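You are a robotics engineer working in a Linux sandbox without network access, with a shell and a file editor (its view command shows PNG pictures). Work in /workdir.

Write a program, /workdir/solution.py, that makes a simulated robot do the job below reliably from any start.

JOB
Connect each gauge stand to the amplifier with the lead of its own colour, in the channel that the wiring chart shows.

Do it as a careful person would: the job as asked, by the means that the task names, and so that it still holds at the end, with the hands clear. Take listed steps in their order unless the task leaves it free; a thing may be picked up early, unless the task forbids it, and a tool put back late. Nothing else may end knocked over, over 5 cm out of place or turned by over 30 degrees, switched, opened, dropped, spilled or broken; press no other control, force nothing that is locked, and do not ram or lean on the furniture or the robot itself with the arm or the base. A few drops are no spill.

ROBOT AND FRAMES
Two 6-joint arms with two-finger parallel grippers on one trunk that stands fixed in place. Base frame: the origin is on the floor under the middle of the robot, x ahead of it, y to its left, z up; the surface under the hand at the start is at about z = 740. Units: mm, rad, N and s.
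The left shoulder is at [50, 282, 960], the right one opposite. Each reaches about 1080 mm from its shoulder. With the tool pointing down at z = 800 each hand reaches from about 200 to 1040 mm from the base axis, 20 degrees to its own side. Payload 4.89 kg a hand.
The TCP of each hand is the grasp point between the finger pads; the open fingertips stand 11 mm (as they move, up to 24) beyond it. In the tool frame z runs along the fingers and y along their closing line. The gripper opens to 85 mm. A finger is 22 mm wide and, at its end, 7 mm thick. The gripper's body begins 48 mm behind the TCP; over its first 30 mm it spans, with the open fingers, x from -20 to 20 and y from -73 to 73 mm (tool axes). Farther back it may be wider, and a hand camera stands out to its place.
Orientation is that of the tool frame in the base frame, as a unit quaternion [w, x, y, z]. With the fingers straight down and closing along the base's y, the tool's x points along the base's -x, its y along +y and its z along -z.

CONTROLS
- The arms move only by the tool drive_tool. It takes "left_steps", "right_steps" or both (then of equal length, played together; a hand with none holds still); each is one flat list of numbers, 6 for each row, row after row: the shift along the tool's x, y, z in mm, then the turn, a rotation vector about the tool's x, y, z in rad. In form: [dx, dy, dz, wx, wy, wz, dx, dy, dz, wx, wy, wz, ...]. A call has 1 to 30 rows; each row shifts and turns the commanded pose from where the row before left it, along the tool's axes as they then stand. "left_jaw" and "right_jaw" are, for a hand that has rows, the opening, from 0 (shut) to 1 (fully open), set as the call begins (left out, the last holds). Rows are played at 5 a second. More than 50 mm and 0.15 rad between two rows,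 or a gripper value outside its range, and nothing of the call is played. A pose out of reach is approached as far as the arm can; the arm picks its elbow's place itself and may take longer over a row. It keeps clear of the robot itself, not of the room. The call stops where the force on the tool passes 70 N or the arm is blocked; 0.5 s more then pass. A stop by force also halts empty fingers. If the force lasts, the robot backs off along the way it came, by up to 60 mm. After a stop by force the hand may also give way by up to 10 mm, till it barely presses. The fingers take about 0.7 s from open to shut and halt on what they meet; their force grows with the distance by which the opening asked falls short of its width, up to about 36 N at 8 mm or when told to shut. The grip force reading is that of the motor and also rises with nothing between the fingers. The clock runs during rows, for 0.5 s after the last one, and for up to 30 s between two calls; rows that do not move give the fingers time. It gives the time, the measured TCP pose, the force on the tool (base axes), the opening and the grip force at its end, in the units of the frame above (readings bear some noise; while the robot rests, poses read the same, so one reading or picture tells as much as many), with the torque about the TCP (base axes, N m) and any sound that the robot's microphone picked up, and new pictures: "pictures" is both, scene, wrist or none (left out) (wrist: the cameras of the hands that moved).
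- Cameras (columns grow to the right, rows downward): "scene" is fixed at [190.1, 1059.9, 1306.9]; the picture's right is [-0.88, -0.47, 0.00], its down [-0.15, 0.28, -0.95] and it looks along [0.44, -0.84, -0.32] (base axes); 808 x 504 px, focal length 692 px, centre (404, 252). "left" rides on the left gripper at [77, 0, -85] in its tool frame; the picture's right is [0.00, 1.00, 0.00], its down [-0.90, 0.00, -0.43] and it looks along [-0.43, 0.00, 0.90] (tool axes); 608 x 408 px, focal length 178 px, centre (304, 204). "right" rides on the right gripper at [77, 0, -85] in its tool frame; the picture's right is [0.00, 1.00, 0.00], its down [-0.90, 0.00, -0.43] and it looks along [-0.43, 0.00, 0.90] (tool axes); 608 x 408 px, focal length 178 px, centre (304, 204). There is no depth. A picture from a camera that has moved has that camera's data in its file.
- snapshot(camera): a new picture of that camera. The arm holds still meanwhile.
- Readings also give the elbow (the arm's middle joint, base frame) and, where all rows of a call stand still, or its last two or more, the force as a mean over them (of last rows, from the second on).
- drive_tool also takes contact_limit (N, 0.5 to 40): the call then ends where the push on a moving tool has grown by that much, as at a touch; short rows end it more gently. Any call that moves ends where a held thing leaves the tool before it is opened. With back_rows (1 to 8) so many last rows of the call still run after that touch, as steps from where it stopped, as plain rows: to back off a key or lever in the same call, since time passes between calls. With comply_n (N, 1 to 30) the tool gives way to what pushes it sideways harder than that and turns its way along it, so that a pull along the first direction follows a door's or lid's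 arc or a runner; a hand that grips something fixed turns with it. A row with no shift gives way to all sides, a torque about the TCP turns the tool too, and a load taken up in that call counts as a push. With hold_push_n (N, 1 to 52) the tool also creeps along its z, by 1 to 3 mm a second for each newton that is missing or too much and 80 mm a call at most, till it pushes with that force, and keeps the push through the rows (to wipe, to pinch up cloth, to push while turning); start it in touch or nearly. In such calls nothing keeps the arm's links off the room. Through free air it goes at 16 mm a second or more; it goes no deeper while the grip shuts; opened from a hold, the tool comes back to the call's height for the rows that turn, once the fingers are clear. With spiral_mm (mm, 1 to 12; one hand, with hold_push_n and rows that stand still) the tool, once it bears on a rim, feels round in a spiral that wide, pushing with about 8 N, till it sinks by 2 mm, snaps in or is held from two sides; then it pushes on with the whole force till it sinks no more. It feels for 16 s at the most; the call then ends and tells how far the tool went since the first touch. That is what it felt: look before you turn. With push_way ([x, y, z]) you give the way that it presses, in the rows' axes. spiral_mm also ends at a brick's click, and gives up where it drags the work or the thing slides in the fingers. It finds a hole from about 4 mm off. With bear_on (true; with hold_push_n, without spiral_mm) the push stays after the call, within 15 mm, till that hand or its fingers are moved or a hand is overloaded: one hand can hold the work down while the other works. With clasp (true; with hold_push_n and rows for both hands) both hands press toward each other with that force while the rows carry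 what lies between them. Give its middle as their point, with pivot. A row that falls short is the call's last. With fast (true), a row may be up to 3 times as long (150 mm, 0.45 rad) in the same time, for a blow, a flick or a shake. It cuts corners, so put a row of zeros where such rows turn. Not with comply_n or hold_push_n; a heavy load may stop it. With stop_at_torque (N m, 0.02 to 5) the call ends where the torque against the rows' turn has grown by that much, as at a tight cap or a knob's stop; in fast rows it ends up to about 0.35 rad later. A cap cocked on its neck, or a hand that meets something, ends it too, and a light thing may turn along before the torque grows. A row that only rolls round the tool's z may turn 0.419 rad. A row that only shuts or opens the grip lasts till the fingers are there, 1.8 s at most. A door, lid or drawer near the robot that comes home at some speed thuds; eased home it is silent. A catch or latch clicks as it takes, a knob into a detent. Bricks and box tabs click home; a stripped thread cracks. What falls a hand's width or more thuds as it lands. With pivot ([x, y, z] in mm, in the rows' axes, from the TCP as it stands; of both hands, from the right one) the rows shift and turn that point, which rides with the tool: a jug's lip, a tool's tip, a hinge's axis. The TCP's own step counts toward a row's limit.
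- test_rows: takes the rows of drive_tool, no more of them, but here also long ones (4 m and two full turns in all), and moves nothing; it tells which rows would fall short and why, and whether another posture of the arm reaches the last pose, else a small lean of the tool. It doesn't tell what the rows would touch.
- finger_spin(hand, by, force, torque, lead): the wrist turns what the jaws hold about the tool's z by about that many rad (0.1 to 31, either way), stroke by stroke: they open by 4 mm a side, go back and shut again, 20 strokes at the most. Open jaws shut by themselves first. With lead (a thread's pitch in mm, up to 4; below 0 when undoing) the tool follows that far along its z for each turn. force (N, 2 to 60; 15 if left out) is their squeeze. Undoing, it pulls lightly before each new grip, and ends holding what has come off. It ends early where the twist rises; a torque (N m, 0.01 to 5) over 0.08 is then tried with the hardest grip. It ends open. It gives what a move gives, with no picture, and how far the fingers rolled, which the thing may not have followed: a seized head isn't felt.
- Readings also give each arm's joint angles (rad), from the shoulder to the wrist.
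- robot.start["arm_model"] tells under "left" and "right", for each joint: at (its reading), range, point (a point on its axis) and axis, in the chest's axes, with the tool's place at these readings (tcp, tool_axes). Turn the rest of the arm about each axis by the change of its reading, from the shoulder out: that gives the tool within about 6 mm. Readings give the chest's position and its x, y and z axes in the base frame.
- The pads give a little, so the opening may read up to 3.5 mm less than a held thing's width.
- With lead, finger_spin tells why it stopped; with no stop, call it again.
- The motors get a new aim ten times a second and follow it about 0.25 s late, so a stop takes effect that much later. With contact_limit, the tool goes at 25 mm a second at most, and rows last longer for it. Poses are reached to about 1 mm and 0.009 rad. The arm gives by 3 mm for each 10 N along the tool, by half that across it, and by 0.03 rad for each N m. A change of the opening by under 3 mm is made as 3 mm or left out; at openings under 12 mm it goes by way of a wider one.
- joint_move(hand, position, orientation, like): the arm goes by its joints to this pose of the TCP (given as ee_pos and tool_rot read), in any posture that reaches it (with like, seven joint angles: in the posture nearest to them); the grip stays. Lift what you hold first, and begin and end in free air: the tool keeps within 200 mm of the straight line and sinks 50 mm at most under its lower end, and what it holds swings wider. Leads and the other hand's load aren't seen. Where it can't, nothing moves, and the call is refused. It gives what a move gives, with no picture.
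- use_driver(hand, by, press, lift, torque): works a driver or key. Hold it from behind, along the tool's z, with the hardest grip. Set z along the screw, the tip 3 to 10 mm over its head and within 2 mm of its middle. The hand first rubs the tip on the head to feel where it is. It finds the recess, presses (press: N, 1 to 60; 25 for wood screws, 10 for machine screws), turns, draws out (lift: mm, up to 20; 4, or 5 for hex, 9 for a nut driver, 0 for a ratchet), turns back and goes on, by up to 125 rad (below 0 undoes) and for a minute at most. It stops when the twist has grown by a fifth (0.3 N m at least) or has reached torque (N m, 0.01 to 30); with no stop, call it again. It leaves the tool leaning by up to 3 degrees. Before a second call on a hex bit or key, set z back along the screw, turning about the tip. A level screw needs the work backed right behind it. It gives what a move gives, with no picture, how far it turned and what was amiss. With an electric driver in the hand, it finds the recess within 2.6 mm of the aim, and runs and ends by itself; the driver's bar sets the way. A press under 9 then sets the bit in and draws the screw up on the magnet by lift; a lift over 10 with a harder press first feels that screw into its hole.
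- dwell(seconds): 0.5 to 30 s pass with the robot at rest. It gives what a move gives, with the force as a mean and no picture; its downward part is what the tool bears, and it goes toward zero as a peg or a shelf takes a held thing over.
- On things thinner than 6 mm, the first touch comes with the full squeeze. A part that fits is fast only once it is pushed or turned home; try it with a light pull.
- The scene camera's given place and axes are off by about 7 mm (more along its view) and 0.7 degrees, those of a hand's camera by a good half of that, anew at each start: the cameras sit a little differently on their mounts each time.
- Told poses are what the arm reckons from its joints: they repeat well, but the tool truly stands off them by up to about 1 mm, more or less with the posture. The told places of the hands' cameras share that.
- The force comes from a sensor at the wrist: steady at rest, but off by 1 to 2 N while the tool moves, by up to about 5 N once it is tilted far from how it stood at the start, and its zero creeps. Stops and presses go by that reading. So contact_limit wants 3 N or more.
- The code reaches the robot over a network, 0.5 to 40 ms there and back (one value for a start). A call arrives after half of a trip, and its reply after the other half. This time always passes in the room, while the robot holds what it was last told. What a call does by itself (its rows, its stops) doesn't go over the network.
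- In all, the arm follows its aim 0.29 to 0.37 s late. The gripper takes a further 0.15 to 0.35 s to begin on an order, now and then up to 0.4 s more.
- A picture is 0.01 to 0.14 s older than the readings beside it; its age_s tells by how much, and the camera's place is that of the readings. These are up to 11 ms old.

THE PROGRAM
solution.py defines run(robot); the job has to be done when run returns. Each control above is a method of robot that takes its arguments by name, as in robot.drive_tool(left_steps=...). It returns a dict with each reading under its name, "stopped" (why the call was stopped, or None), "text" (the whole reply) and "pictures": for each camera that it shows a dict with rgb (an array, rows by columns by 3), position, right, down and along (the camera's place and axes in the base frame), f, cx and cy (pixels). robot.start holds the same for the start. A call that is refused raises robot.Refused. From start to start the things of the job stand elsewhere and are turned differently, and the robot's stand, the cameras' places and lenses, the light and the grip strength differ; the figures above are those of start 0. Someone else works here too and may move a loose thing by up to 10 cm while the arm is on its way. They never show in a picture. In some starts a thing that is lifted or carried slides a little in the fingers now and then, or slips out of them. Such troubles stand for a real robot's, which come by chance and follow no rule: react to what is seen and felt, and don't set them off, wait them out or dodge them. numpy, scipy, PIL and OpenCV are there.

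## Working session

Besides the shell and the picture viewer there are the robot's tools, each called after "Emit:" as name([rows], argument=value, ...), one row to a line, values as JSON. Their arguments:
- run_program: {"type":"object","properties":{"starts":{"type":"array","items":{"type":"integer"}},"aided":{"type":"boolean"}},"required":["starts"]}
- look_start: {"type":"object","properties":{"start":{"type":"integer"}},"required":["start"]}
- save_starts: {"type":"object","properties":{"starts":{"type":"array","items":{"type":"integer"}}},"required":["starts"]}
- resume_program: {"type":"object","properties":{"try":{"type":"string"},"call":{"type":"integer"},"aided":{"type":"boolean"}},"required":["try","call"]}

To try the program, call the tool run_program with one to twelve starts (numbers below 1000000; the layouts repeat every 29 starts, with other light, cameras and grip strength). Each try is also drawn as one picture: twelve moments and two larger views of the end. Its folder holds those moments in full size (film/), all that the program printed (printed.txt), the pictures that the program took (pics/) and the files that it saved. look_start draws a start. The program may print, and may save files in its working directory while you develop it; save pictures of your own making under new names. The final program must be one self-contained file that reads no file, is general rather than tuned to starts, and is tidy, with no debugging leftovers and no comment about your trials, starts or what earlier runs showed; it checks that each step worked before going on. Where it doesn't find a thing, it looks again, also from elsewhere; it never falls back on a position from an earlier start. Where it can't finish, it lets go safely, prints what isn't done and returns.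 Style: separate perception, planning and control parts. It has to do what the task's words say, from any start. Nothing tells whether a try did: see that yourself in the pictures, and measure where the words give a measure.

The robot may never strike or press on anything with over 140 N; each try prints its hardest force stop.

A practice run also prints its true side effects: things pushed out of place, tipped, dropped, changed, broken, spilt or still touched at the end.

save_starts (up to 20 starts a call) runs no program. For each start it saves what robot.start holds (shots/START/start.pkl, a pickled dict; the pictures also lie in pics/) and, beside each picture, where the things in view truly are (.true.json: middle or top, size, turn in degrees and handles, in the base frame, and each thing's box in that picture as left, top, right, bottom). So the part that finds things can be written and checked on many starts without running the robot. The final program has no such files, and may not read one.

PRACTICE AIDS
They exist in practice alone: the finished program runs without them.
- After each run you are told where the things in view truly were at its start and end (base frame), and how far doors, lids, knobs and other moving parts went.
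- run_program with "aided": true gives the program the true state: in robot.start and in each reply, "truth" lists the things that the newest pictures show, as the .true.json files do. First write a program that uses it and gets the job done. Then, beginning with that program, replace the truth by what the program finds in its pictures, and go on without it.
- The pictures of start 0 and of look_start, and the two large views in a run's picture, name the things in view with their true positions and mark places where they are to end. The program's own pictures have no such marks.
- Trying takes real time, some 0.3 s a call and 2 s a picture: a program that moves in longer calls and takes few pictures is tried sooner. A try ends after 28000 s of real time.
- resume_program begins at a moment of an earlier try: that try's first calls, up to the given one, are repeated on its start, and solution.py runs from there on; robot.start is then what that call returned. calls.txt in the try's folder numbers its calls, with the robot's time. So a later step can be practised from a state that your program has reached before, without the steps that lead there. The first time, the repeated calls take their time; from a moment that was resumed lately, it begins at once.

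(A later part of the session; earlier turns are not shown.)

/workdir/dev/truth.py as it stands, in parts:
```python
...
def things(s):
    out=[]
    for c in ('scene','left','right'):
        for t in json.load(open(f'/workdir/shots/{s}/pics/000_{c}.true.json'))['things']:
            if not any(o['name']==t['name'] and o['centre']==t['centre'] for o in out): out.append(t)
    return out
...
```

```bash
cd /workdir/dev; cat debug.py s.py top.py p.py v.py t7.py; ls ../runs; nproc; free -g
```

```text
# ---- development logging ----
import pickle, sys, time, traceback
_F=open('notes.txt','w'); _LOG=[]; _T0=time.time(); _J=[]; _TRUTH={}
def _n(*a): print(*a,file=_F,flush=True)
def _r(v,k=1): return np.round(np.asarray(v,float),k).tolist()
def _pl(p): return '%s(%.0f,%.0f,%.0f|%.2f)'%(p.colour[0],*p.centre[:2],np.degrees(p.yaw),p.score)
def _mv(m): return 'None' if m is None else '%s->%s %s t%.0f s%.0f a%.0f o%d c%.0f%s'%(_pl(m.plug),m.socket[0][0]+str(m.socket[1]+1),m.hand[0].upper(),np.degrees(m.grip.tilt),np.degrees(m.grip.skew),m.grip.along,m.grip.opening,m.cost,'' if m.spot is None else ' RELAY'+_pl(m.spot))
def _who():
    f=sys._getframe(2); out=[]
    while f:
        if isinstance(f.f_locals.get('self'),Job) and f.f_code.co_name not in ('step','work','make','<lambda>'): out.append(f.f_code.co_name)
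        f=f.f_back
    return '/'.join(out[::-1])
_play=Arms.play; _calls=[0]
def _p(self,paths,opening=None,**o):
    self.readings.pop('heard',None); s=_play(self,paths,opening,**o); _calls[0]+=1; R=self.readings
    _n('   #%d t%.1f rt%.0f %s'%(_calls[0],R['time'],time.time()-_T0,_who()),*['%s%s F%s w%.1f e%.1f/%.3f'%(h[0].upper(),_r(R[h+'_ee_pos']),_r(R[h+'_force']),R[h+'_grip_width'],*self.pose(h).gap(self.aims[h])) for h in paths],R.get('heard') or '',(s or '')[:150])
    return s
Arms.play=_p
def _look(self,hand):
    rep=self.robot.snapshot(camera=hand); data=rep['pictures'][hand]; _calls[0]+=1
    sc=_J[0].scene
    _LOG.append(dict(call=_calls[0],who=_who(),hand=hand,tool=(self.pose(hand).position,self.pose(hand).axes),opening=self.opening(hand),mount=self.mounts[hand].copy(),
        data=dict(data,rgb=cv2.imencode('.png',np.asarray(data['rgb']))[1]),truth=rep.get('truth'),boxes={n:(b.x,b.y,b.yaw) for n,b in sc.boxes.items()},done=set(sc.done),wanted=dict(sc.wanted)))
    _n('   #%d pic%d %s %s'%(_calls[0],len(_LOG)-1,hand,_who()))
    return Picture(data,hand,self.pose(hand),self.opening(hand),self.mounts[hand])
Arms.look=_look
def _wrap(owner,name,show):
    f=getattr(owner,name) if owner else globals()[name]
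    def g(*a,**k):
        t=time.process_time(); r=f(*a,**k); _n(name,'[%.1fs]'%(time.process_time()-t),show(r,*a)); return r
    setattr(owner,name,g) if owner else globals().__setitem__(name,g)
_wrap(Planner,'next_move',lambda r,s,k:'lim%d '%k+_mv(r)+'   of '+' '.join(map(_pl,s.scene.loose)))
_wrap(Planner,'move_for',lambda r,*a:_mv(r))
_wrap(None,'boot_slide',lambda r,p,pl,*a:(pl.colour,_r(r,2)))
_wrap(None,'socket_offset',lambda r,*a:r if r is None else _r(r))
_wrap(None,'wiring_from',lambda r,x:(r,len(x)))
_wrap(None,'calibrate',lambda r,p,b,m,f:({n[0]:sum(s[1]==n for s in r) for n in b},[_r(v[:3]) for v in m.values()]))
_wrap(Job,'survey',lambda r,j:{n[0]:_r([b.x,b.y,np.degrees(b.yaw)]) for n,b in j.scene.boxes.items()})
_wrap(Planner,'brace',lambda r,*a:r and (_r(r.position,0),_r(np.degrees(r.angles),0)))
_ti=Trouble.__init__
def _tr(self,*a): _ti(self,*a); _n('TROUBLE',*a)
Trouble.__init__=_tr
_ji=Job.__init__
def _j(self,robot): _ji(self,robot); _J.append(self)
Job.__init__=_j
_run=run
def run(robot):
    try: _run(robot)
    except Exception: _n(traceback.format_exc()); raise
    finally: pickle.dump(_LOG,open('log.pkl','wb'))
# s.py RUNGLOB : one line per attempt
import sys,re,glob
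for d in sorted(glob.glob('/workdir/runs/'+sys.argv[1])):
    print('==',d[14:]); cur=''; call=0; pic=''; F=[]
    def flush():
        global cur,F
        if cur: print(cur+(' F<=%.0f'%max(F) if F else ''))
        cur='';F=[]
    for l in open(d+'/notes.txt'):
        l=l.rstrip(); m=re.match(r'\s+#(\d+) (\S+) (\S+) (\S*)',l)
        if m:
            call=int(m[1])
            if m[2].startswith('pic'): pic=m[2][3:]
            elif m[4].endswith('/push'): F.append(-float(re.search(r'F\[([^,]*)',l)[1])); cur+=' SNAP' if 'snap' in l else ''
            elif m[4].endswith('find_mouth') and 'stopped' in l: cur+=' !'
            continue
        l=re.sub(r' \[[\d.]+s\]','',l); w=l.split(' ',1)
        if w[0]=='next_move':
            if 'None' in l[:22] and 'lim3' in l: continue
            flush(); cur='#%d p%s '%(call,pic)+re.sub(r'\|[\d.]+|lim3 ','',w[1].split('   of')[0]); first=cur
        elif w[0]=='move_for':
            t=re.sub(r'\|[\d.]+| c\d+','',w[1].split('>')[-1])
            if t not in re.sub(r' c\d+','',first): cur+=' => '+t
        elif w[0]=='boot_slide':
            v=eval(w[1])[1]
            if abs(v[0])>3 or v[1]<.5: cur+=' boot%s'%v
        elif w[0]=='socket_offset':
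            v=eval(w[1])
            if v is None or max(map(abs,v))>1: cur+=' off%s'%v
        elif w[0]=='brace': cur+=' nobrace' if 'None' in l else ' brace'
        elif w[0]=='TROUBLE': cur+=' [#%d %s]'%(call,w[1][:60].replace('the ',''))
        elif w[0]=='survey': flush(); print('survey',l[7:].replace("'",'').replace(', ',','))
        elif w[0] not in('calibrate','wiring_from'): cur+=' {%s}'%l[:100]
    flush()
# top.py RUN [first last] : rectified top view at each bench look
from v import *
def top(ps,sc,k=0.62,xr=(540,930),yh=470,z=747):
    yc=sc.boxes[AMPLIFIER].y
    xs=np.arange(xr[1],xr[0],-1/k); ys=np.arange(yc+yh,yc-yh,-1/k)
    g=lattice(xs,ys,[z]).reshape(len(xs),len(ys),3); out=np.zeros(g.shape,np.uint8); best=np.full(g.shape[:2],1e9)
    for p in ps:
        px,d=p.project(g); im=cv2.remap(bgr(p),*px.astype(np.float32).transpose(2,0,1),cv2.INTER_LINEAR)
        c=np.linalg.norm(g-p.eye,axis=2)+1000*(p.read(p.clear,px)<.5)+5000*(d<10); m=c<best; out[m]=im[m]; best[m]=c[m]
    return out
if __name__=='__main__':
    L=load(sys.argv[1]); ks=[k for k,e in enumerate(L[:-1]) if e['who'].startswith('choose') and e['hand']=='left' and not L[k-1]['who'].startswith('choose')]
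    if len(sys.argv)>2: ks=[k for k in ks if int(sys.argv[2])<=k<=int(sys.argv[3])]
    x0=min(v[0] for v in L[ks[0]]['boxes'].values())
    mont([label(top([pic(L[k]),pic(L[k+1])],scene(L[k]),k=.5 if len(ks)>6 else .75,xr=(x0-260,x0+70),yh=440),k) for k in ks[:15]],3 if len(ks)>6 else 2,'/workdir/dev/m0.png')
# p.py RUN from to : compact push trace
import sys,re,glob
d=glob.glob('/workdir/runs/'+sys.argv[1])[0]; lo,hi=map(int,sys.argv[2:4]); out=[]; last=''
for l in open(d+'/notes.txt'):
    m=re.match(r'\s+#(\d+) t\S+ rt\S+ (\S+) (\w)\[([^]]*)\] F\[([^]]*)\] w(\S+)',l)
    if m and lo<=int(m[1])<=hi:
        w=m[2].split('/')[-1]; p=eval(m[4]); f=eval(m[5])
        out.append(('' if w==last else '\n %s#%s '%(w,m[1]))+'%.1f,%.0f,%.0f(%.0f,%.0f,%.0f)'%(*p,*f)+('!' if 'stopped' in l else '')+('S' if 'snap' in l else '')); last=w
print(sys.argv[1],' '.join(out))
import pickle,sys,glob
from sol import *
from mont import mont
def load(run):
    d=glob.glob('/workdir/runs/'+run)[0]; return pickle.load(open(d+'/log.pkl','rb'))
def pic(e):
    return Picture(dict(e['data'],rgb=cv2.imdecode(e['data']['rgb'],-1)),e['hand'],Pose(*e['tool']),e['opening'],e['mount'])
def scene(e): return Scene({n:Box(n,*v) for n,v in e['boxes'].items()},dict(e['wanted']),set(e['done']))
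def bgr(p,g=190): return np.clip(p.rgb[...,::-1]*g,0,255).astype(np.uint8)
def crop(p,c,w,h,k,marks=()):
    M=np.array([[-k,0,k*(c[0]+w/2)],[0,-k,k*(c[1]+h/2)]],float)
    im=cv2.warpAffine(bgr(p,230),M,(int(w*k),int(h*k)),flags=cv2.INTER_CUBIC)
    for m in marks:
        q=M@np.r_[m,1]; cv2.circle(im,(round(q[0]),round(q[1])),2,(255,0,255),-1)
    return im
def label(im,t): im=np.ascontiguousarray(im); cv2.putText(im,str(t),(3,14),0,.5,(255,255,255),1); return im
if __name__=='__main__':
    L=load(sys.argv[1]); ims=[label(bgr(pic(L[int(k)]))[::-1,::-1],'%s %s'%(k,L[int(k)]['who'])) for k in sys.argv[2:]]
    mont(ims,2,'/workdir/dev/m0.png')
from v import *
import time,truth
def _pl(p): return '%s(%.0f,%.0f,%.0f|%.2f)'%(p.colour[0],*p.centre[:2],np.degrees(p.yaw),p.score)
def _mv(m): return 'None' if m is None else '%s->%s %s t%.0f s%.0f a%.0f o%d c%.0f%s'%(_pl(m.plug),m.socket[0][0]+str(m.socket[1]+1),m.hand[0].upper(),np.degrees(m.grip.tilt),np.degrees(m.grip.skew),m.grip.along,m.grip.opening,m.cost,'' if m.spot is None else ' RELAY'+_pl(m.spot))
st=truth.start(0); reach={h:Reach(st['arm_model'][h],st['chest position'],st['chest axes']) for h in SIDES}
def setup(L,ks):
    sc=scene(L[ks[0]]); sc.bench=BenchView(sc.boxes,sc.seated())
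    for k in ks: sc.bench.add(pic(L[k]))
    sc.loose=[p for c in HUES if sc.free_sockets(c) for p in sc.bench.plugs(c)[:len(sc.free_sockets(c))]]
    sc.bench.mark_cords(sc.loose); return sc,Planner(sc,reach)
if __name__=='__main__':
  for run in ('010_start0','010_start16'):
    L=load(run)
    for k,e in enumerate(L[:60]):
        if e['who']=='line_up':
            p=pic(e); g=Grip(p.tool.angles[1]); pl=lying_plug('red',0,0,0); h=pl.in_tool(g.pose(pl)).in_base(p.tool)
            print(run,k,max([(np.round(boot_slide(p,replace(h,colour=c),12)[::-1],2).tolist(),c) for c in HUES]))
        if e['who'].startswith('choose') and e['hand']=='left' and run=='010_start16':
            t=time.time(); sc,pl=setup(L,[k,k+1]); t1=time.time(); m=pl.next_move(3); print(run,k,_mv(m),'%.1f %.1f'%(t1-t,time.time()-t1))
    for i in range(4):
        for h in SIDES:
            sc=scene(L[20]); pl=Planner(sc,reach); o='left' if h=='right' else 'right'; t=time.time()
            r=pl.brace((AMPLIFIER,i),o,h,Grip(rad(20)).pose(sc.entering((AMPLIFIER,i),14))); print(i,h,r and (sc.boxes[AMPLIFIER].local(r.position).round(),np.degrees(r.angles).round()),'%.1f'%(time.time()-t))
002_start1
004_start0
005_start0
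006_start0
008_start13
008_start16
008_start2
008_start22
008_start30
008_start8
009_start0
010_start0
010_start16
011_start0
011_start16
012_start1
012_start10
012_start16
012_start3
012_start5
012_start6
012_start7
012_start9
2
               total        used        free      shared  buff/cache   available
Mem:               3           0           3           0           0           3
Swap:              0           0           0
```

View /workdir/start0/pics/000_scene.png

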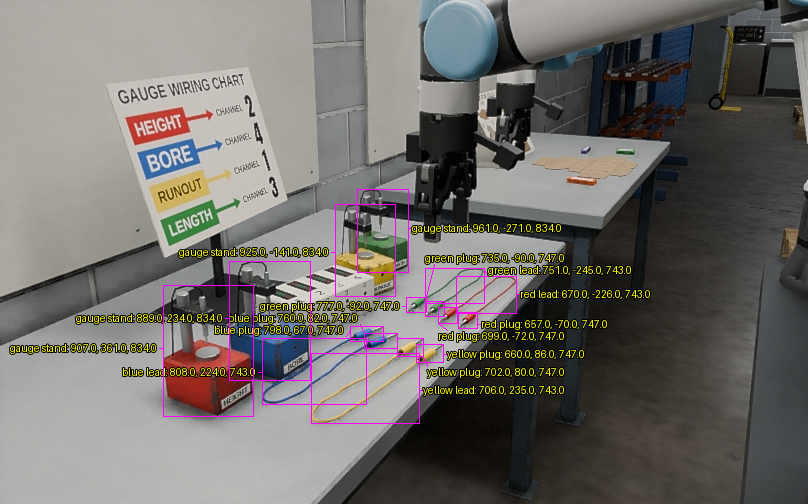

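```bash
cd /workdir/dev; python3 s.py '012_*'; python3 top.py 012_start5; cp m0.png m1.png; python3 top.py 012_start3
```

```text
== 012_start1
survey {a: [779.5,-49.3,-0.0],r: [823.4,266.9,1.8],y: [824.3,-215.8,-13.4],g: [856.5,-357.1,-7.7],b: [848.7,139.0,4.4]}
#23 p13 b(797,127,-86)->b1 L t28 s15 a0 o35 c28 SNAP F<=16
#48 p18 b(766,88,-19)->a4 R t20 s0 a0 o29 c2 brace SNAP F<=18
#83 p23 g(744,-232,101)->a3 R t20 s-15 a0 o35 c22 SNAP F<=14
#106 p28 g(787,-197,7)->g1 R t28 s0 a0 o29 c6 SNAP F<=12
#133 p33 y(666,10,-60)->a1 L t20 s0 a0 o29 c0 SNAP F<=9
#160 p38 y(634,-26,-43)->y1 R t20 s0 a0 o29 c0 boot[-1.0, 0.44] [#169 yellow lead caught on something]
#176 p42 y(718,-177,-46)->y1 R t13 s0 a0 o29 c12 => y1 R t20 s0 a0 o29 boot[-12.0, 0.0] boot[6.5, 0.67] [#188 yellow plug has slid in fingers]
#195 p47 y(755,-194,-35)->y1 R t20 s0 a0 o29 c0 => y1 R t28 s0 a0 o29 boot[4.5, 0.61] [#224 yellow plug did not snap home] F<=41
survey {a: [779.0,-49.3,-1.3],r: [823.4,266.9,1.7],y: [829.3,-216.0,-14.7],g: [856.8,-355.3,-9.6],b: [850.2,138.2,5.1]}
#243 p62 r(641,-136,75)->a2 L t20 s0 a0 o22 c14 => a2 L t20 s0 a-6 o22 off[0.6, 2.5] SNAP F<=16
#271 p67 r(610,36,46)->r1 L t20 s0 a0 o29 c0 [#303 red plug did not snap home] F<=37
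== 012_start10
survey {a: [788.0,-104.0,-0.9],r: [778.9,205.3,3.8],y: [796.0,-272.4,-1.9],g: [895.1,-373.2,-3.6],b: [774.4,61.0,0.1]}
#23 p13 g(713,-246,86)->a3 R t20 s0 a0 o29 c0 SNAP F<=11
#49 p18 b(705,-25,-102)->a4 R t20 s15 a0 o35 c22 SNAP F<=13
#77 p23 b(763,-46,-55)->b1 L t28 s0 a-42 o20 c172 RELAYb(724,-60,-55) => b1 L t28 s0 a-42 o20 RELAYb(724,-60,-54)
#92 p26 b(745,-41,-22)->b1 L t20 s0 a0 o29 c0 ! ! SNAP F<=24
#123 p31 r(639,-218,68)->a2 L t13 s0 a0 o29 c12 => a2 L t20 s0 a0 o29 boot[-5.0, 0.72] SNAP F<=19
#150 p36 r(612,-91,16)->r1 R t20 s34 a0 o46 c51 => r1 R t20 s0 a0 o22 boot[-5.0, 0.83] SNAP F<=18
#177 p41 y(650,-8,-96)->a1 L t20 s0 a0 o29 c0 brace SNAP F<=17
#218 p46 lim25 y(615,-13,-93)->y1 L t35 s0 a0 o29 c18 SNAP F<=19
#243 p51 lim25 None
#246 p53 lim25 None
#249 p55 lim25 None [#249 no plug that can be taken was found]
#252 p57 lim25 None
#255 p59 lim25 None
#258 p61 lim25 None [#258 no plug that can be taken was found]
#261 p63 lim25 None
#264 p65 lim25 None
#268 p67 lim25 None [#268 no plug that can be taken was found]
#271 p69 lim25 None
#274 p71 lim25 None
#278 p73 lim25 None [#278 no plug that can be taken was found]
#281 p75 lim25 None
#284 p77 lim25 None
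#287 p79 lim25 None [#287 no plug that can be taken was found]
#290 p81 lim25 None
#293 p83 lim25 None
#296 p85 lim25 None [#296 no plug that can be taken was found]
== 012_start16
survey {a: [875.6,46.5,0.8],r: [907.9,356.9,-8.8],y: [883.9,-129.8,-0.5],g: [925.7,-234.0,-7.1],b: [873.7,212.9,10.5]}
#21 p13 g(846,-59,84)->g1 R t35 s-25 a0 o40 c56 boot[-3.75, 0.8] SNAP F<=14
#44 p18 g(789,-118,74)->a3 R t20 s0 a0 o29 c0 SNAP F<=18
#74 p23 b(840,141,-86)->b1 L t28 s34 a0 o46 c70 [#105 blue plug did not snap home] F<=25
survey {a: [875.6,46.5,0.8],r: [907.7,356.8,-9.1],y: [883.9,-129.8,-0.5],g: [925.9,-234.7,-6.4],b: [879.4,214.3,9.8]}
#124 p38 b(797,136,-75)->a4 L t20 s0 a0 o29 c120 RELAYb(748,80,-75)
#138 p41 b(746,76,-69)->a4 R t20 s0 a0 o29 c16 ! brace SNAP F<=22
#181 p46 r(724,-8,83)->r1 L t20 s0 a0 o29 c0 => r1 L t20 s0 a-6 o29 [#192 red lead caught on something]
#202 p50 r(828,282,24)->r1 L t20 s-15 a0 o35 c22 => r1 L t20 s0 a0 o29 boot[4.0, 0.63] [#232 red plug did not snap home] F<=27
survey {a: [876.0,46.0,1.1],r: [908.9,355.0,-8.0],y: [884.0,-129.8,-0.4],g: [926.7,-234.7,-6.4],b: [879.3,213.3,10.4]}
#250 p65 r(827,17,-40)->a2 L t20 s0 a-60 o20 c186 RELAYr(736,40,-40) => a2 L t20 s0 a-60 o20 RELAYr(736,40,-38)
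#265 p68 r(730,33,-43)->a2 L t20 s0 a0 o29 c0 SNAP F<=13
#289 p73 y(714,184,-69)->y1 L t20 s0 a33 o14 c170 RELAYy(712,100,-69) => y1 L t20 s0 a33 o14 RELAYy(712,120,-68) [#295 something lies under fingers]
#300 p76 y(714,184,-70)->y1 L t20 s0 a38 o21 c162 RELAYy(712,100,-70) => y1 L t20 s0 a38 o21 RELAYy(712,120,-68) [#307 something lies under fingers]
#312 p79 y(714,184,-72)->y1 L t28 s0 a33 o21 c162 RELAYy(712,120,-72) => y1 L t28 s0 a33 o21 RELAYy(712,100,-68)
#326 p82 y(759,165,-84)->a1 L t20 s0 a-6 o29 c7 => a1 L t20 s0 a0 o29 boot[-11.0, -0.34] brace SNAP F<=15
#365 p87 y(718,89,-72)->y1 L t20 s0 a0 o29 c0 SNAP F<=11
== 012_start3
survey {a: [872.0,-39.3,-4.0],r: [870.4,259.5,20.7],y: [842.5,-218.1,-9.5],g: [840.0,-332.4,-34.4],b: [863.1,126.9,13.7]}
#23 p13 b(814,42,-85)->b1 L t20 s0 a0 o29 c0 SNAP F<=9
#49 p18 b(771,39,-75)->a4 R t20 s0 a0 o29 c14 SNAP F<=10
#75 p23 g(776,-130,98)->a3 R t20 s-15 a0 o35 c22 SNAP F<=15
#99 p28 g(847,-102,55)->g1 R t28 s0 a-60 o20 c192 RELAYg(784,-120,55) => None [#102 no room to take green plug]
#105 p31 y(707,107,-82)->a1 L t20 s0 a0 o29 c0 boot[-5.25, 0.59] [#115 yellow plug has slid in fingers]
#125 p36 y(779,10,-60)->a1 L t20 s0 a0 o29 c0 ! ! brace SNAP F<=15
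#176 p41 y(634,22,-90)->y1 L t28 s0 a0 o29 c6 => y1 R t20 s0 a0 o29 => y1 R t20 s0 a0 o29 [#187 no grip was settled on]
#191 p46 y(634,22,-89)->y1 R t20 s0 a0 o29 c0 SNAP F<=16
#214 p51 r(683,-90,68)->a2 L t20 s0 a0 o22 c214 => a2 L t20 s0 a0 o29 boot[-3.5, 0.23] boot[-3.25, 0.73] SNAP F<=9
#243 p56 lim25 None
#247 p58 lim25 None [#250 a hand did not reach its place]
#253 p60 lim25 None
#256 p62 lim25 None [#259 a hand did not reach its place]
#262 p64 lim25 None
#265 p66 lim25 None [#268 a hand did not reach its place]
#271 p68 lim25 None
#274 p70 lim25 None [#277 a hand did not reach its place]
#280 p72 lim25 None
#283 p74 lim25 None [#286 a hand did not reach its place]
#290 p76 lim25 None
#293 p78 lim25 None [#296 a hand did not reach its place]
== 012_start5
survey {a: [779.4,50.0,-0.0],r: [797.0,359.0,18.5],y: [842.3,-114.0,-4.7],g: [828.1,-241.2,-14.3],b: [847.7,219.8,-1.2]}
#21 p13 b(786,252,-60)->b1 L t20 s0 a0 o29 c0 SNAP F<=14
#44 p18 b(767,190,-47)->a4 R t28 s15 a0 o35 c28 brace SNAP F<=19
#79 p23 g(777,-121,95)->g1 R t20 s-15 a0 o35 c22 ! SNAP F<=18
#110 p28 g(730,-141,53)->a3 R t20 s0 a0 o29 c0 ! ! ! SNAP F<=20
#152 p33 y(722,135,-74)->a1 L t20 s0 a0 o29 c0 SNAP F<=16
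#183 p38 y(689,92,-35)->y1 L t20 s0 a0 o29 c0 ! ! SNAP F<=18
#215 p43 r(650,14,75)->a2 L t20 s0 a0 o22 c14 => a2 L t20 s0 a0 o29 brace SNAP F<=24
#254 p48 lim25 r(610,48,56)->r1 R t20 s15 a-42 o25 c189 RELAYr(652,60,56) => r1 R t20 s0 a-42 o20 RELAYr(652,60,58)
#268 p51 r(657,69,42)->r1 L t20 s0 a0 o29 c0 SNAP F<=13
== 012_start6
survey {a: [878.1,-98.9,-6.6],r: [880.8,213.4,9.9],y: [868.8,-281.2,-3.7],g: [883.1,-389.0,-6.0],b: [864.1,70.9,-1.0]}
#22 p13 b(816,-11,-122)->b1 L t13 s15 a0 o35 c34 SNAP F<=18
#48 p18 b(777,17,-99)->a4 R t20 s15 a0 o35 c23 nobrace SNAP F<=16
#76 p23 g(834,-136,119)->g1 R t20 s-180 a0 o29 c133 RELAYg(772,-480,-91) => g1 R t20 s-180 a0 o29 RELAYg(712,-480,-92)
#91 p26 g(712,-478,-90)->g1 R t20 s15 a0 o35 c22 ! [#121 green plug did not snap home] F<=39
survey {a: [878.0,-98.9,-6.6],r: [880.8,213.2,9.9],y: [868.6,-281.3,-3.8],g: [887.6,-376.4,-16.2],b: [865.9,70.4,-1.5]}
#139 p41 g(719,-86,83)->a3 R t20 s0 a0 o29 c0 SNAP F<=11
#167 p46 y(697,-51,-100)->a1 L t20 s0 a0 o29 c0 SNAP F<=12
#194 p51 y(650,-59,-104)->y1 R t20 s-180 a38 o21 c174 RELAYy(652,100,106) => y1 R t20 s165 a38 o27 RELAYy(652,100,107)
#211 p54 y(616,47,153)->y1 L t20 s-180 a0 o29 c133 RELAYy(652,140,-87) => y1 L t20 s-180 a0 o29 RELAYy(664,60,-111)
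#227 p57 y(648,30,-145)->y1 L t20 s0 a0 o29 c120 RELAYy(712,-40,5) => y1 L t20 s0 a0 o29 RELAYy(700,-40,4)
#241 p60 y(699,-43,-1)->y1 R t20 s0 a0 o29 c0 ! ! ! ! ! SNAP F<=16
#291 p65 r(671,-174,84)->r1 L t13 s0 a0 o29 c12 [#300 red lead caught on something] [#301 red lead caught on something]
#305 p69 r(720,-171,16)->a2 L t20 s0 a0 o29 c0 SNAP F<=13
#333 p74 lim25 r(720,23,39)->r1 L t20 s0 a-6 o29 c7 [#339 something lies under fingers]
#344 p77 r(717,21,23)->r1 L t20 s0 a0 o22 c14 => r1 L t20 s-15 a-6 o28 boot[-5.25, 0.87] ! ! ! ! ! ! ! [#384 red pin did not find its socket]
#392 p82 r(808,202,46)->r1 L t20 s0 a0 o29 c0 SNAP F<=10
== 012_start7
survey {a: [840.3,-107.8,2.4],r: [860.6,201.3,-2.5],y: [869.0,-281.3,-7.4],g: [870.2,-399.1,-1.8],b: [875.4,61.6,3.9]}
#23 p13 g(807,-189,84)->g1 R t28 s-15 a-6 o35 c35 SNAP F<=19
#49 p18 g(747,-307,75)->a3 R t20 s0 a0 o29 c0 SNAP F<=11
#75 p23 b(786,-68,-89)->b1 L t28 s15 a0 o35 c28 SNAP F<=12
#97 p28 b(741,-31,-77)->a4 R t20 s0 a0 o29 c0 brace SNAP F<=18
#133 p33 y(705,17,-79)->a1 L t20 s0 a7 o29 c128 RELAYy(724,-20,-79)
#150 p36 y(723,-19,-79)->a1 L t20 s0 a0 o29 c0 boot[-3.0, 0.46] brace SNAP F<=14
#188 p41 y(657,-58,-68)->y1 L t20 s0 a-60 o20 c186 RELAYy(700,-60,-68) => y1 L t20 s0 a-60 o20 RELAYy(688,-60,-68)
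#203 p44 y(681,-64,-66)->y1 R t20 s0 a0 o29 c0 ! ! SNAP F<=19
#233 p49 r(703,-210,89)->a2 R t20 s0 a-42 o20 c166 RELAYr(700,-120,89) => a2 R t20 s-180 a-42 o20 RELAYr(712,-100,91) => a2 R t20 s-180 a-42 o20 RELAYr(712,-100,94)
#252 p53 r(655,-155,25)->r1 R t20 s0 a-42 o20 c166 RELAYr(724,-100,25) => r1 R t20 s0 a-42 o20 RELAYr(724,-100,19) [#260 red plug slipped out]
#265 p56 lim25 None
#268 p58 lim25 None [#271 a hand did not reach its place]
#274 p60 lim25 None
#277 p62 lim25 None [#280 a hand did not reach its place]
#283 p64 lim25 None
#286 p66 lim25 None [#289 a hand did not reach its place]
#292 p68 lim25 None
#295 p70 lim25 None [#298 a hand did not reach its place]
#301 p72 lim25 None
#304 p74 lim25 None [#307 a hand did not reach its place]
== 012_start9
survey {a: [852.7,52.7,1.7],r: [820.7,358.2,-7.0],y: [832.7,-137.8,-7.4],g: [824.6,-263.5,5.2],b: [829.8,226.1,11.0]}
#23 p13 b(792,81,-99)->b1 L t20 s15 a0 o35 c22 SNAP F<=19
#47 p18 b(729,91,-90)->a4 R t20 s15 a0 o35 c22 brace [#90 blue plug did not snap home] F<=35
survey {a: [855.4,50.6,3.5],r: [820.6,358.2,-7.1],y: [832.7,-137.8,-7.8],g: [824.5,-263.5,5.1],b: [830.5,227.2,10.7]}
#110 p33 g(751,-97,101)->a3 R t20 s-15 a0 o35 c22 brace SNAP F<=20
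#148 p38 g(820,-70,24)->g1 R t20 s0 a0 o29 c0 => g1 R t28 s0 a0 o29 ! ! ! ! ! ! ! [#188 green pin did not find its socket]
#197 p43 g(761,-283,-45)->g1 R t20 s0 a0 o29 c0 SNAP F<=17
#224 p48 r(648,-18,81)->r1 L t20 s0 a0 o29 c0 SNAP F<=21
#253 p53 r(709,-11,-69)->a2 L t20 s15 a-6 o35 c29 brace SNAP F<=20
#290 p58 lim25 None
#293 p60 lim25 None [#296 a hand did not reach its place]
#299 p62 lim25 None
#302 p64 lim25 None [#305 a hand did not reach its place]
#308 p66 lim25 None
#311 p68 lim25 None [#314 a hand did not reach its place]
#317 p70 lim25 None
#320 p72 lim25 None [#323 a hand did not reach its place]
#326 p74 lim25 None
#329 p76 lim25 None [#332 a hand did not reach its place]
#335 p78 lim25 None
#338 p80 lim25 None [#341 a hand did not reach its place]
```

View /workdir/dev/m1.png

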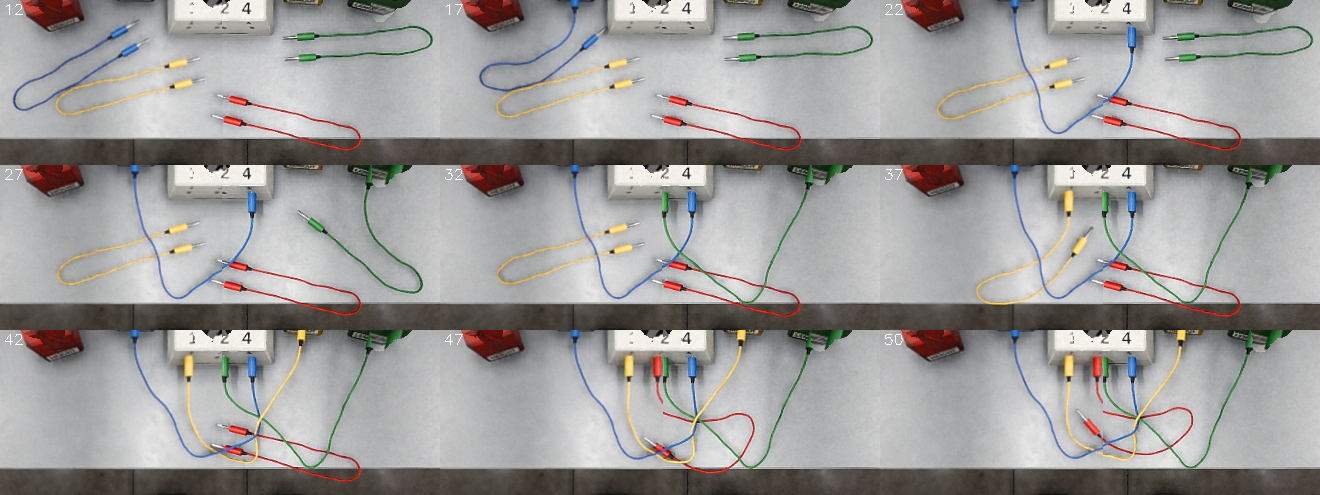

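View /workdir/dev/m0.png

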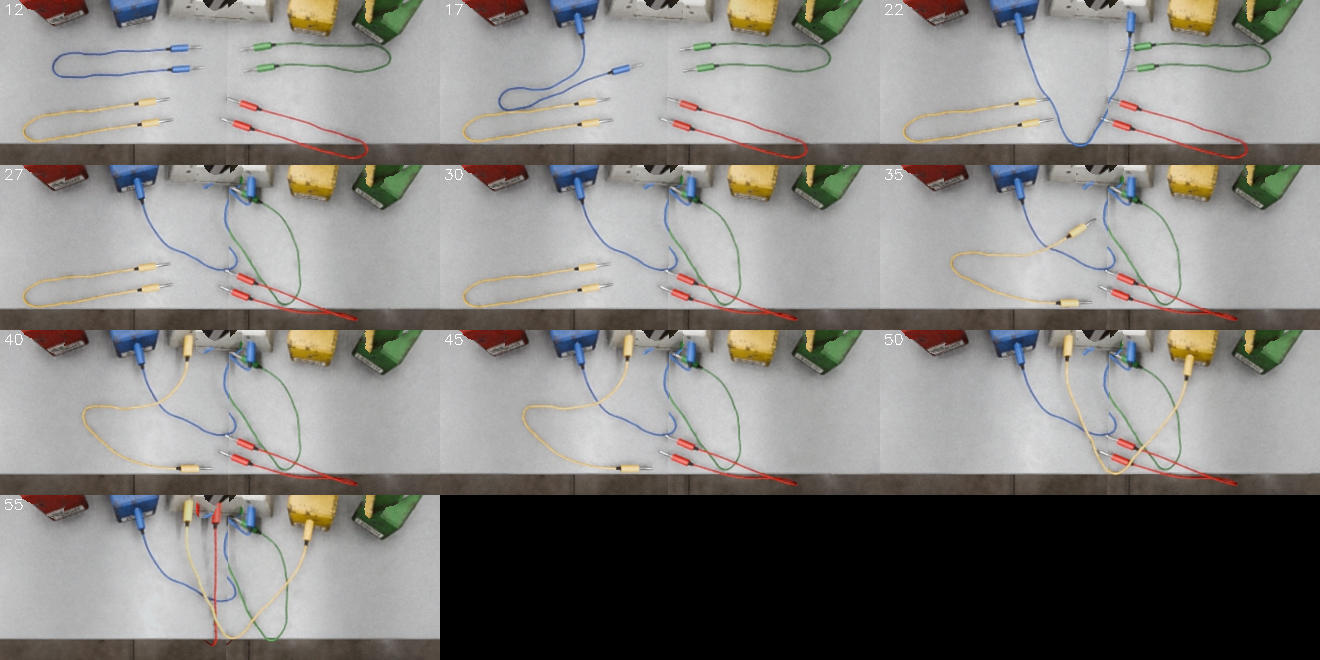

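```bash
cd /workdir/dev; cat t8.py; grep -l spiral ../runs/*/*.txt ../runs/*/*.py 2>/dev/null | head; ls ../runs/012_start5; head -c 1500 ../runs/012_start5/calls.txt; cat truth.py | head -60; cat mont.py
```

```text
from v import *
import re
def cases(run):
    d=glob.glob('/workdir/runs/'+run)[0]; out=[]; cur=None; sl=0
    for l in open(d+'/notes.txt'):
        if l.startswith('move_for') and '->' in l:
            m=re.search(r'(\w)\(.*->(\w)(\d) \w t(\d+) s(\S+) a(\S+)',l); cur=dict(c=[c for c in HUES if c[0]==m[1]][0],g=Grip(rad(int(m[4])),0,float(m[6])),fails=0,sl=[],k=None)
        elif l.startswith('boot_slide'): cur['sl'].append(eval(l.split('] ',1)[1])[1])
        elif re.search(r'pic\d+ \w+ line_up',l): cur['k']=int(re.search(r'pic(\d+)',l)[1]); out.append(cur)
        elif 'find_mouth' in l and 'stopped' in l: cur['fails']+=1
    return out
def held(c,p):
    pl=lying_plug(c['c'],0,0,0); h=pl.in_tool(c['g'].pose(pl))
    return h.in_base(p.tool)
if __name__=='__main__':
    ims=[]
    for run in ('012_start5','012_start9','012_start6'):
        L=load(run)
        for c in cases(run):
            p=pic(L[c['k']]); h=held(c,p); px=p.project(h.along(np.array([PIN_TIP,0,BOOT_END])))[0]
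            ims.append(label(crop(p,px[1]+[0,8],36,80,4,marks=px[[0,2]]),'%s/%d f%d %s'%(run[-1],c['k'],c['fails'],c['sl'][0][0])))
    mont(ims,9,'m0.png')
../runs/009_start0/notes.txt
../runs/009_start0/solution.py
../runs/010_start0/solution.py
../runs/010_start16/solution.py
calls.txt
film
film.png
log.pkl
notes.txt
pics
printed.txt
solution.py
1 2.1 s drive_tool
2 2.1 s snapshot
3 2.2 s snapshot
4 5.1 s drive_tool
5 5.2 s snapshot
6 5.3 s snapshot
7 7.4 s drive_tool
8 7.5 s snapshot
9 7.6 s snapshot
10 10.0 s drive_tool
11 10.0 s snapshot
12 10.1 s snapshot
13 12.7 s drive_tool
14 12.7 s snapshot
15 12.9 s snapshot
16 16.9 s drive_tool
17 16.9 s snapshot
18 17.1 s snapshot
19 20.8 s drive_tool
20 20.8 s snapshot
21 20.9 s snapshot
22 25.2 s drive_tool
23 27.8 s drive_tool
24 27.9 s snapshot
25 29.1 s drive_tool
26 30.3 s drive_tool
27 32.6 s drive_tool
28 34.0 s drive_tool
29 34.0 s snapshot
30 39.5 s drive_tool
31 39.5 s snapshot
32 41.0 s drive_tool
33 44.9 s drive_tool
34 46.3 s drive_tool
35 47.8 s drive_tool
36 49.2 s drive_tool
37 50.3 s drive_tool
38 51.3 s drive_tool
39 52.3 s drive_tool
40 53.6 s drive_tool
41 55.2 s drive_tool
42 58.1 s drive_tool
43 58.1 s snapshot
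44 58.3 s snapshot
45 62.1 s drive_tool
46 64.8 s drive_tool
47 64.9 s snapshot
48 66.2 s drive_tool
49 67.4 s drive_tool
50 69.6 s drive_tool
51 71.1 s drive_tool
52 71.1 s snapshot
53 89.6 s drive_tool
54 89.7 s snapshot
55 91.2 s drive_tool
56 95.2 s drive_tool
57 96.7 s drive_tool
58 97.9 s drive_tool
59 99.2 s drive_tool
60 100.2 s drive_tool
61 101.2 s drive_tool
62 105.1 s drive_tool
63 106.7 s drive_tool
64 108.5 s drive_tool
65 110.8 s drive_tool
66 112.2 s drive_tool
67 113.7 s drive_tool
68 114.7 s drive_tool
69 115.7 s drive_tool
70 117.6 s drive_tool
71 118.6 s drive_tool
72 122.3 s drive_tool
73 123.3 s drive_tool
74 124.6 s drivimport json,glob,pickle,numpy as np
def things(s):
    out=[]
    for c in ('scene','left','right'):
        for t in json.load(open(f'/workdir/shots/{s}/pics/000_{c}.true.json'))['things']:
            if not any(o['name']==t['name'] and o['centre']==t['centre'] for o in out): out.append(t)
    return out
def start(s): return pickle.load(open(f'/workdir/shots/{s}/start.pkl','rb'))
import cv2,numpy as np,sys
def mont(ims,cols,out=None):
    h=max(i.shape[0] for i in ims); w=max(i.shape[1] for i in ims)
    rows=(len(ims)+cols-1)//cols
    M=np.zeros((rows*h,cols*w,3),np.uint8)
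    for k,i in enumerate(ims):
        if i.ndim==2: i=np.dstack([i]*3)
        M[k//cols*h:k//cols*h+i.shape[0],k%cols*w:k%cols*w+i.shape[1]]=i
    if out: cv2.imwrite(out,M)
    return M
```

```bash
cd /workdir/dev; grep -i -B2 -A3 spiral ../runs/009_start0/notes.txt | cut -c1-420 | head -30; python3 t8.py
```

```text
pre 0 4.5 t 75.2 tip [-6.4  0.6  4.4] F [0.2, -0.9, 0.7] [0.08, 0.04, 0.04] None 
   in t 77.5 tip [6.9 0.2 4.2] F [0.4, -1.1, -0.4] [0.05, 0.15, 0.01] None stopped in row 8 (left hand): the force on the tool changed by as much as was asked; the commanded pose now lies on the row's line, as far along as the tool got
pre spiral t 80.8 tip [-2.9  3.4  3.2] F [1.1, -0.2, 0.0] [-0.01, 0.15, 0.0] None 
spiral t 86.1 tip [10.3 -0.4  0.9] F [-0.2, -0.7, 0.3] [0.02, 0.08, 0.01] None stopped in row 5 (left hand): it sank and bears again, or is held from two sides; the commanded pose is now the measured one
time: 86.1
left_ee_pos: [795.3, 238.8, 808.1]
left_tool_rot: [0.152, 0.039, 0.988, -0.015]
```

View /workdir/dev/m0.png

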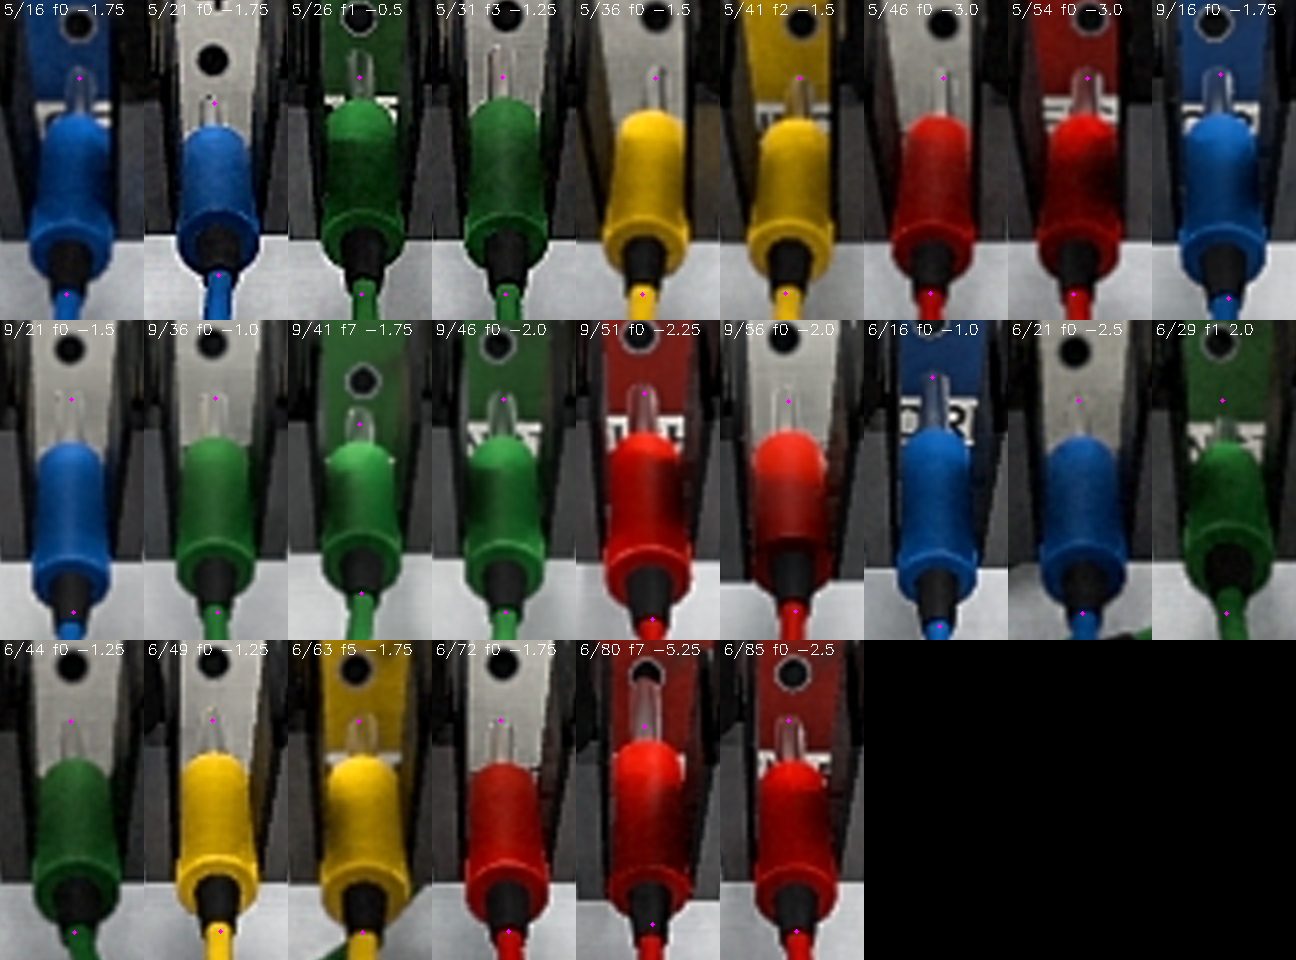

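```bash
cd /workdir/dev; python3 p.py 012_start9 152 190; python3 p.py 012_start6 252 290; grep -n -i -B12 -A8 spiral ../runs/010_start0/solution.py | sed -n 1,50p
```

```text
012_start9 
 go#152 812.0,-75,822(-0,-1,0) 
 pick#153 811.9,-75,786(-0,-1,0) 812.0,-75,766(-0,-1,1) 812.0,-75,767(0,-0,2) 
 carry#157 749.1,-270,801(-0,-1,1) 
 find_mouth#159 765.0,-270,805(-1,-1,-1) 772.6,-269,804(-1,-1,-2)! 767.5,-269,806(-0,-1,-1) 765.1,-270,803(0,0,-0) 766.2,-269,802(-1,-1,-1) 765.2,-270,803(-1,-1,-1) 772.6,-269,802(0,-2,-1)! 767.9,-269,803(-0,-0,-0) 765.3,-270,806(-0,-1,-0) 766.5,-269,808(-1,-1,-0) 766.4,-269,808(-1,-1,-1) 765.4,-270,808(-0,-1,-1) 770.9,-269,806(-1,-1,-2)! 766.2,-270,807(-0,0,-0) 766.3,-269,801(-0,-2,-0) 770.7,-270,800(-1,-1,-0)! 765.7,-269,800(-1,-0,0) 765.6,-269,809(-0,-1,-0) 770.5,-269,809(-1,-1,-1)! 765.3,-270,809(0,-1,-0) 765.4,-268,804(-0,-1,0) 765.4,-268,804(-1,-1,0) 765.8,-267,805(-1,-2,-0) 765.7,-267,805(-1,-2,-1) 771.4,-267,805(-1,-1,-0)! 766.6,-267,805(-0,-1,-1) 766.2,-272,804(-1,-1,-1) 765.8,-271,805(-0,-0,-1) 773.0,-270,804(-2,0,-2)! 768.5,-271,804(0,-1,-1) 
 put_aside#189 748.2,-273,805(0,-0,-0) 
 carry#190 751.1,-281,779(-0,-1,-0)
012_start6 
 carry#252 797.4,-275,800(0,0,0) 797.5,-275,800(0,0,0) 796.7,-276,801(0,1,-0) 
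 find_mouth#256 812.2,-278,804(0,-0,-0) 820.1,-278,804(-0,2,-0)! 815.2,-278,805(-0,0,-0) 812.5,-278,803(0,-0,-0) 812.2,-277,802(-0,-0,-0) 819.5,-278,803(-0,1,-1)! 814.9,-277,803(1,0,0) 811.7,-278,808(-0,0,-1) 812.6,-277,806(0,0,-0) 817.4,-278,806(-1,-0,-1)! 812.6,-278,806(0,0,-0) 812.1,-278,801(1,0,-0) 812.1,-278,801(1,1,-0) 813.1,-277,801(1,0,-0) 812.5,-276,800(0,-0,-0) 817.6,-277,800(0,0,-1)! 813.1,-277,800(0,-0,0) 812.2,-278,810(0,1,-1) 812.0,-277,809(1,1,-0) 817.4,-278,809(-0,1,-0)! 812.8,-278,809(0,0,-0) 812.9,-276,806(1,0,-0) 812.3,-275,804(0,0,0) 812.1,-275,805(-0,0,0) 827.0,-277,804(-2,-2,-1) 
 push#281 832.8,-277,805(-5,-1,-2) 836.7,-278,805(-15,-2,1) 844.2,-278,805(-16,-2,1) 845.4,-278,805(-16,-4,-1) 847.6,-279,805(-15,-3,-1)S 847.4,-279,805(-2,-3,-3) 
 release#287 847.4,-279,805(-1,0,-0) 847.2,-278,860(0,-0,-0) 
 go#289 806.3,72,985(0,-0,-0)
1181-    def shift(self, hand, shift, step=40.0, **options):
1182-        return self.follow({hand: [self.aims[hand].moved(shift)]}, step, **options)
1183-
1184-    def centre(self, hand, point, goal):
1185-        """Bring a point of the tool frame onto a goal, as closely as the joints allow."""
1186-        for _ in range(3):
1187-            miss = goal - self.pose(hand).to_base(point)
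1188-            if np.linalg.norm(miss) < 0.7:
1189-                return
1190-            self.shift(hand, miss * (1 if np.linalg.norm(miss) > 2 else 0.7))
1191-
1192-    def feel_round(self, hand, way):
1193:        """Press along a way and search in a spiral for a hole."""
1194-        aim = self.aims[hand]
1195:        self.play({hand: [aim] * 5}, hold_push_n=9, spiral_mm=7, push_way=(way @ aim.axes).tolist())
1196-        self.aims[hand] = self.pose(hand)
1197-
1198-
1199-# ----------------------------------------------------------------------------
1200-# The job
1201-# ----------------------------------------------------------------------------
1202-
1203-# Views are given for the left hand, and mirrored for the right one.
```

```bash
cd /workdir/dev; grep -h -n "find_mouth\|TROUBLE" ../runs/010_start0/notes.txt ../runs/010_start16/notes.txt | grep -A1 -B1 "row 5 \|spiral\|felt\|TROUBLE" | cut -c1-260 | head -30; grep -n -A22 "def find_mouth" ../runs/010_start0/solution.py; python3 -c "
import truth
for t in truth.things(0): print(t)" | cut -c1-400 | head -12
```

```text
51:TROUBLE the green plug did not snap home
203:TROUBLE the blue plug did not snap home
207:TROUBLE the blue plug slipped out
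232:TROUBLE the blue plug is not where it was
240:TROUBLE the blue plug is not where it was
248:TROUBLE the blue plug is not where it was
256:TROUBLE the blue plug is not where it was
264:TROUBLE the blue plug is not where it was
70:TROUBLE the blue plug did not snap home
139:TROUBLE the fingers shut to 20.0 mm, not on the plug alone
154:TROUBLE the fingers shut to 20.4 mm, not on the plug alone
299:TROUBLE the blue plug did not snap home
303:TROUBLE the blue lead caught on something
330:TROUBLE the blue plug is not where it was
340:TROUBLE the blue plug is not where it was
348:TROUBLE the blue plug is not where it was
356:TROUBLE the blue plug is not where it was
364:TROUBLE the blue plug is not where it was
{'name': 'red lead', 'centre': [670.0, -226.0, 743.0], 'corners': [[655.0, -105.0, 747.0], [653.0, -332.0, 742.0], [681.0, -332.0, 742.0], [697.0, -107.0, 747.0]], 'top_z': 747.0, 'box': [456, 276, 516, 313]}
{'name': 'red plug', 'centre': [657.0, -70.0, 747.0], 'size': [14.0, 14.0, 74.0], 'yaw': 3.0, 'tilt': 90, 'foot_top_z': [740.0, 754.0], 'box': [458, 312, 477, 328]}
{'name': 'red plug', 'centre': [699.0, -72.0, 747.0], 'size': [14.0, 14.0, 74.0], 'yaw': 3.0, 'tilt': 90, 'foot_top_z': [740.0, 754.0], 'box': [438, 307, 457, 323]}
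{'name': 'blue lead', 'centre': [808.0, 224.0, 743.0], 'corners': [[805.0, 334.0, 742.0], [773.0, 115.0, 747.0], [811.0, 99.0, 747.0], [829.0, 331.0, 742.0]], 'top_z': 747.0, 'box': [262, 338, 366, 404]}
{'name': 'blue plug', 'centre': [760.0, 82.0, 747.0], 'size': [14.0, 14.0, 74.0], 'yaw': -19.0, 'tilt': 90, 'foot_top_z': [740.0, 754.0], 'box': [364, 333, 397, 348]}
{'name': 'blue plug', 'centre': [798.0, 67.0, 747.0], 'size': [14.0, 14.0, 74.0], 'yaw': 157.0, 'tilt': 90, 'foot_top_z': [739.0, 754.0], 'box': [350, 326, 383, 341]}
{'name': 'yellow lead', 'centre': [706.0, 235.0, 743.0], 'corners': [[707.0, 342.0, 742.0], [666.0, 121.0, 747.0], [707.0, 114.0, 747.0], [733.0, 338.0, 742.0]], 'top_z': 747.0, 'box': [311, 353, 419, 423]}
{'name': 'yellow plug', 'centre': [660.0, 86.0, 747.0], 'size': [14.0, 14.0, 74.0], 'yaw': 164.0, 'tilt': 90, 'foot_top_z': [740.0, 754.0], 'box': [416, 344, 443, 362]}
{'name': 'yellow plug', 'centre': [702.0, 80.0, 747.0], 'size': [14.0, 14.0, 74.0], 'yaw': -5.0, 'tilt': 90, 'foot_top_z': [740.0, 754.0], 'box': [397, 338, 423, 356]}
{'name': 'green lead', 'centre': [751.0, -245.0, 743.0], 'corners': [[776.0, -127.0, 747.0], [734.0, -125.0, 747.0], [736.0, -352.0, 742.0], [761.0, -349.0, 742.0]], 'top_z': 747.0, 'box': [425, 268, 484, 303]}
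{'name': 'green plug', 'centre': [735.0, -90.0, 747.0], 'size': [14.0, 14.0, 74.0], 'yaw': 5.0, 'tilt': 90, 'foot_top_z': [740.0, 754.0], 'box': [425, 301, 444, 316]}
{'name': 'green plug', 'centre': [777.0, -92.0, 747.0], 'size': [14.0, 14.0, 74.0], 'yaw': 175.0, 'tilt': 90, 'foot_top_z': [740.0, 754.0], 'box': [406, 297, 426, 312]}
```

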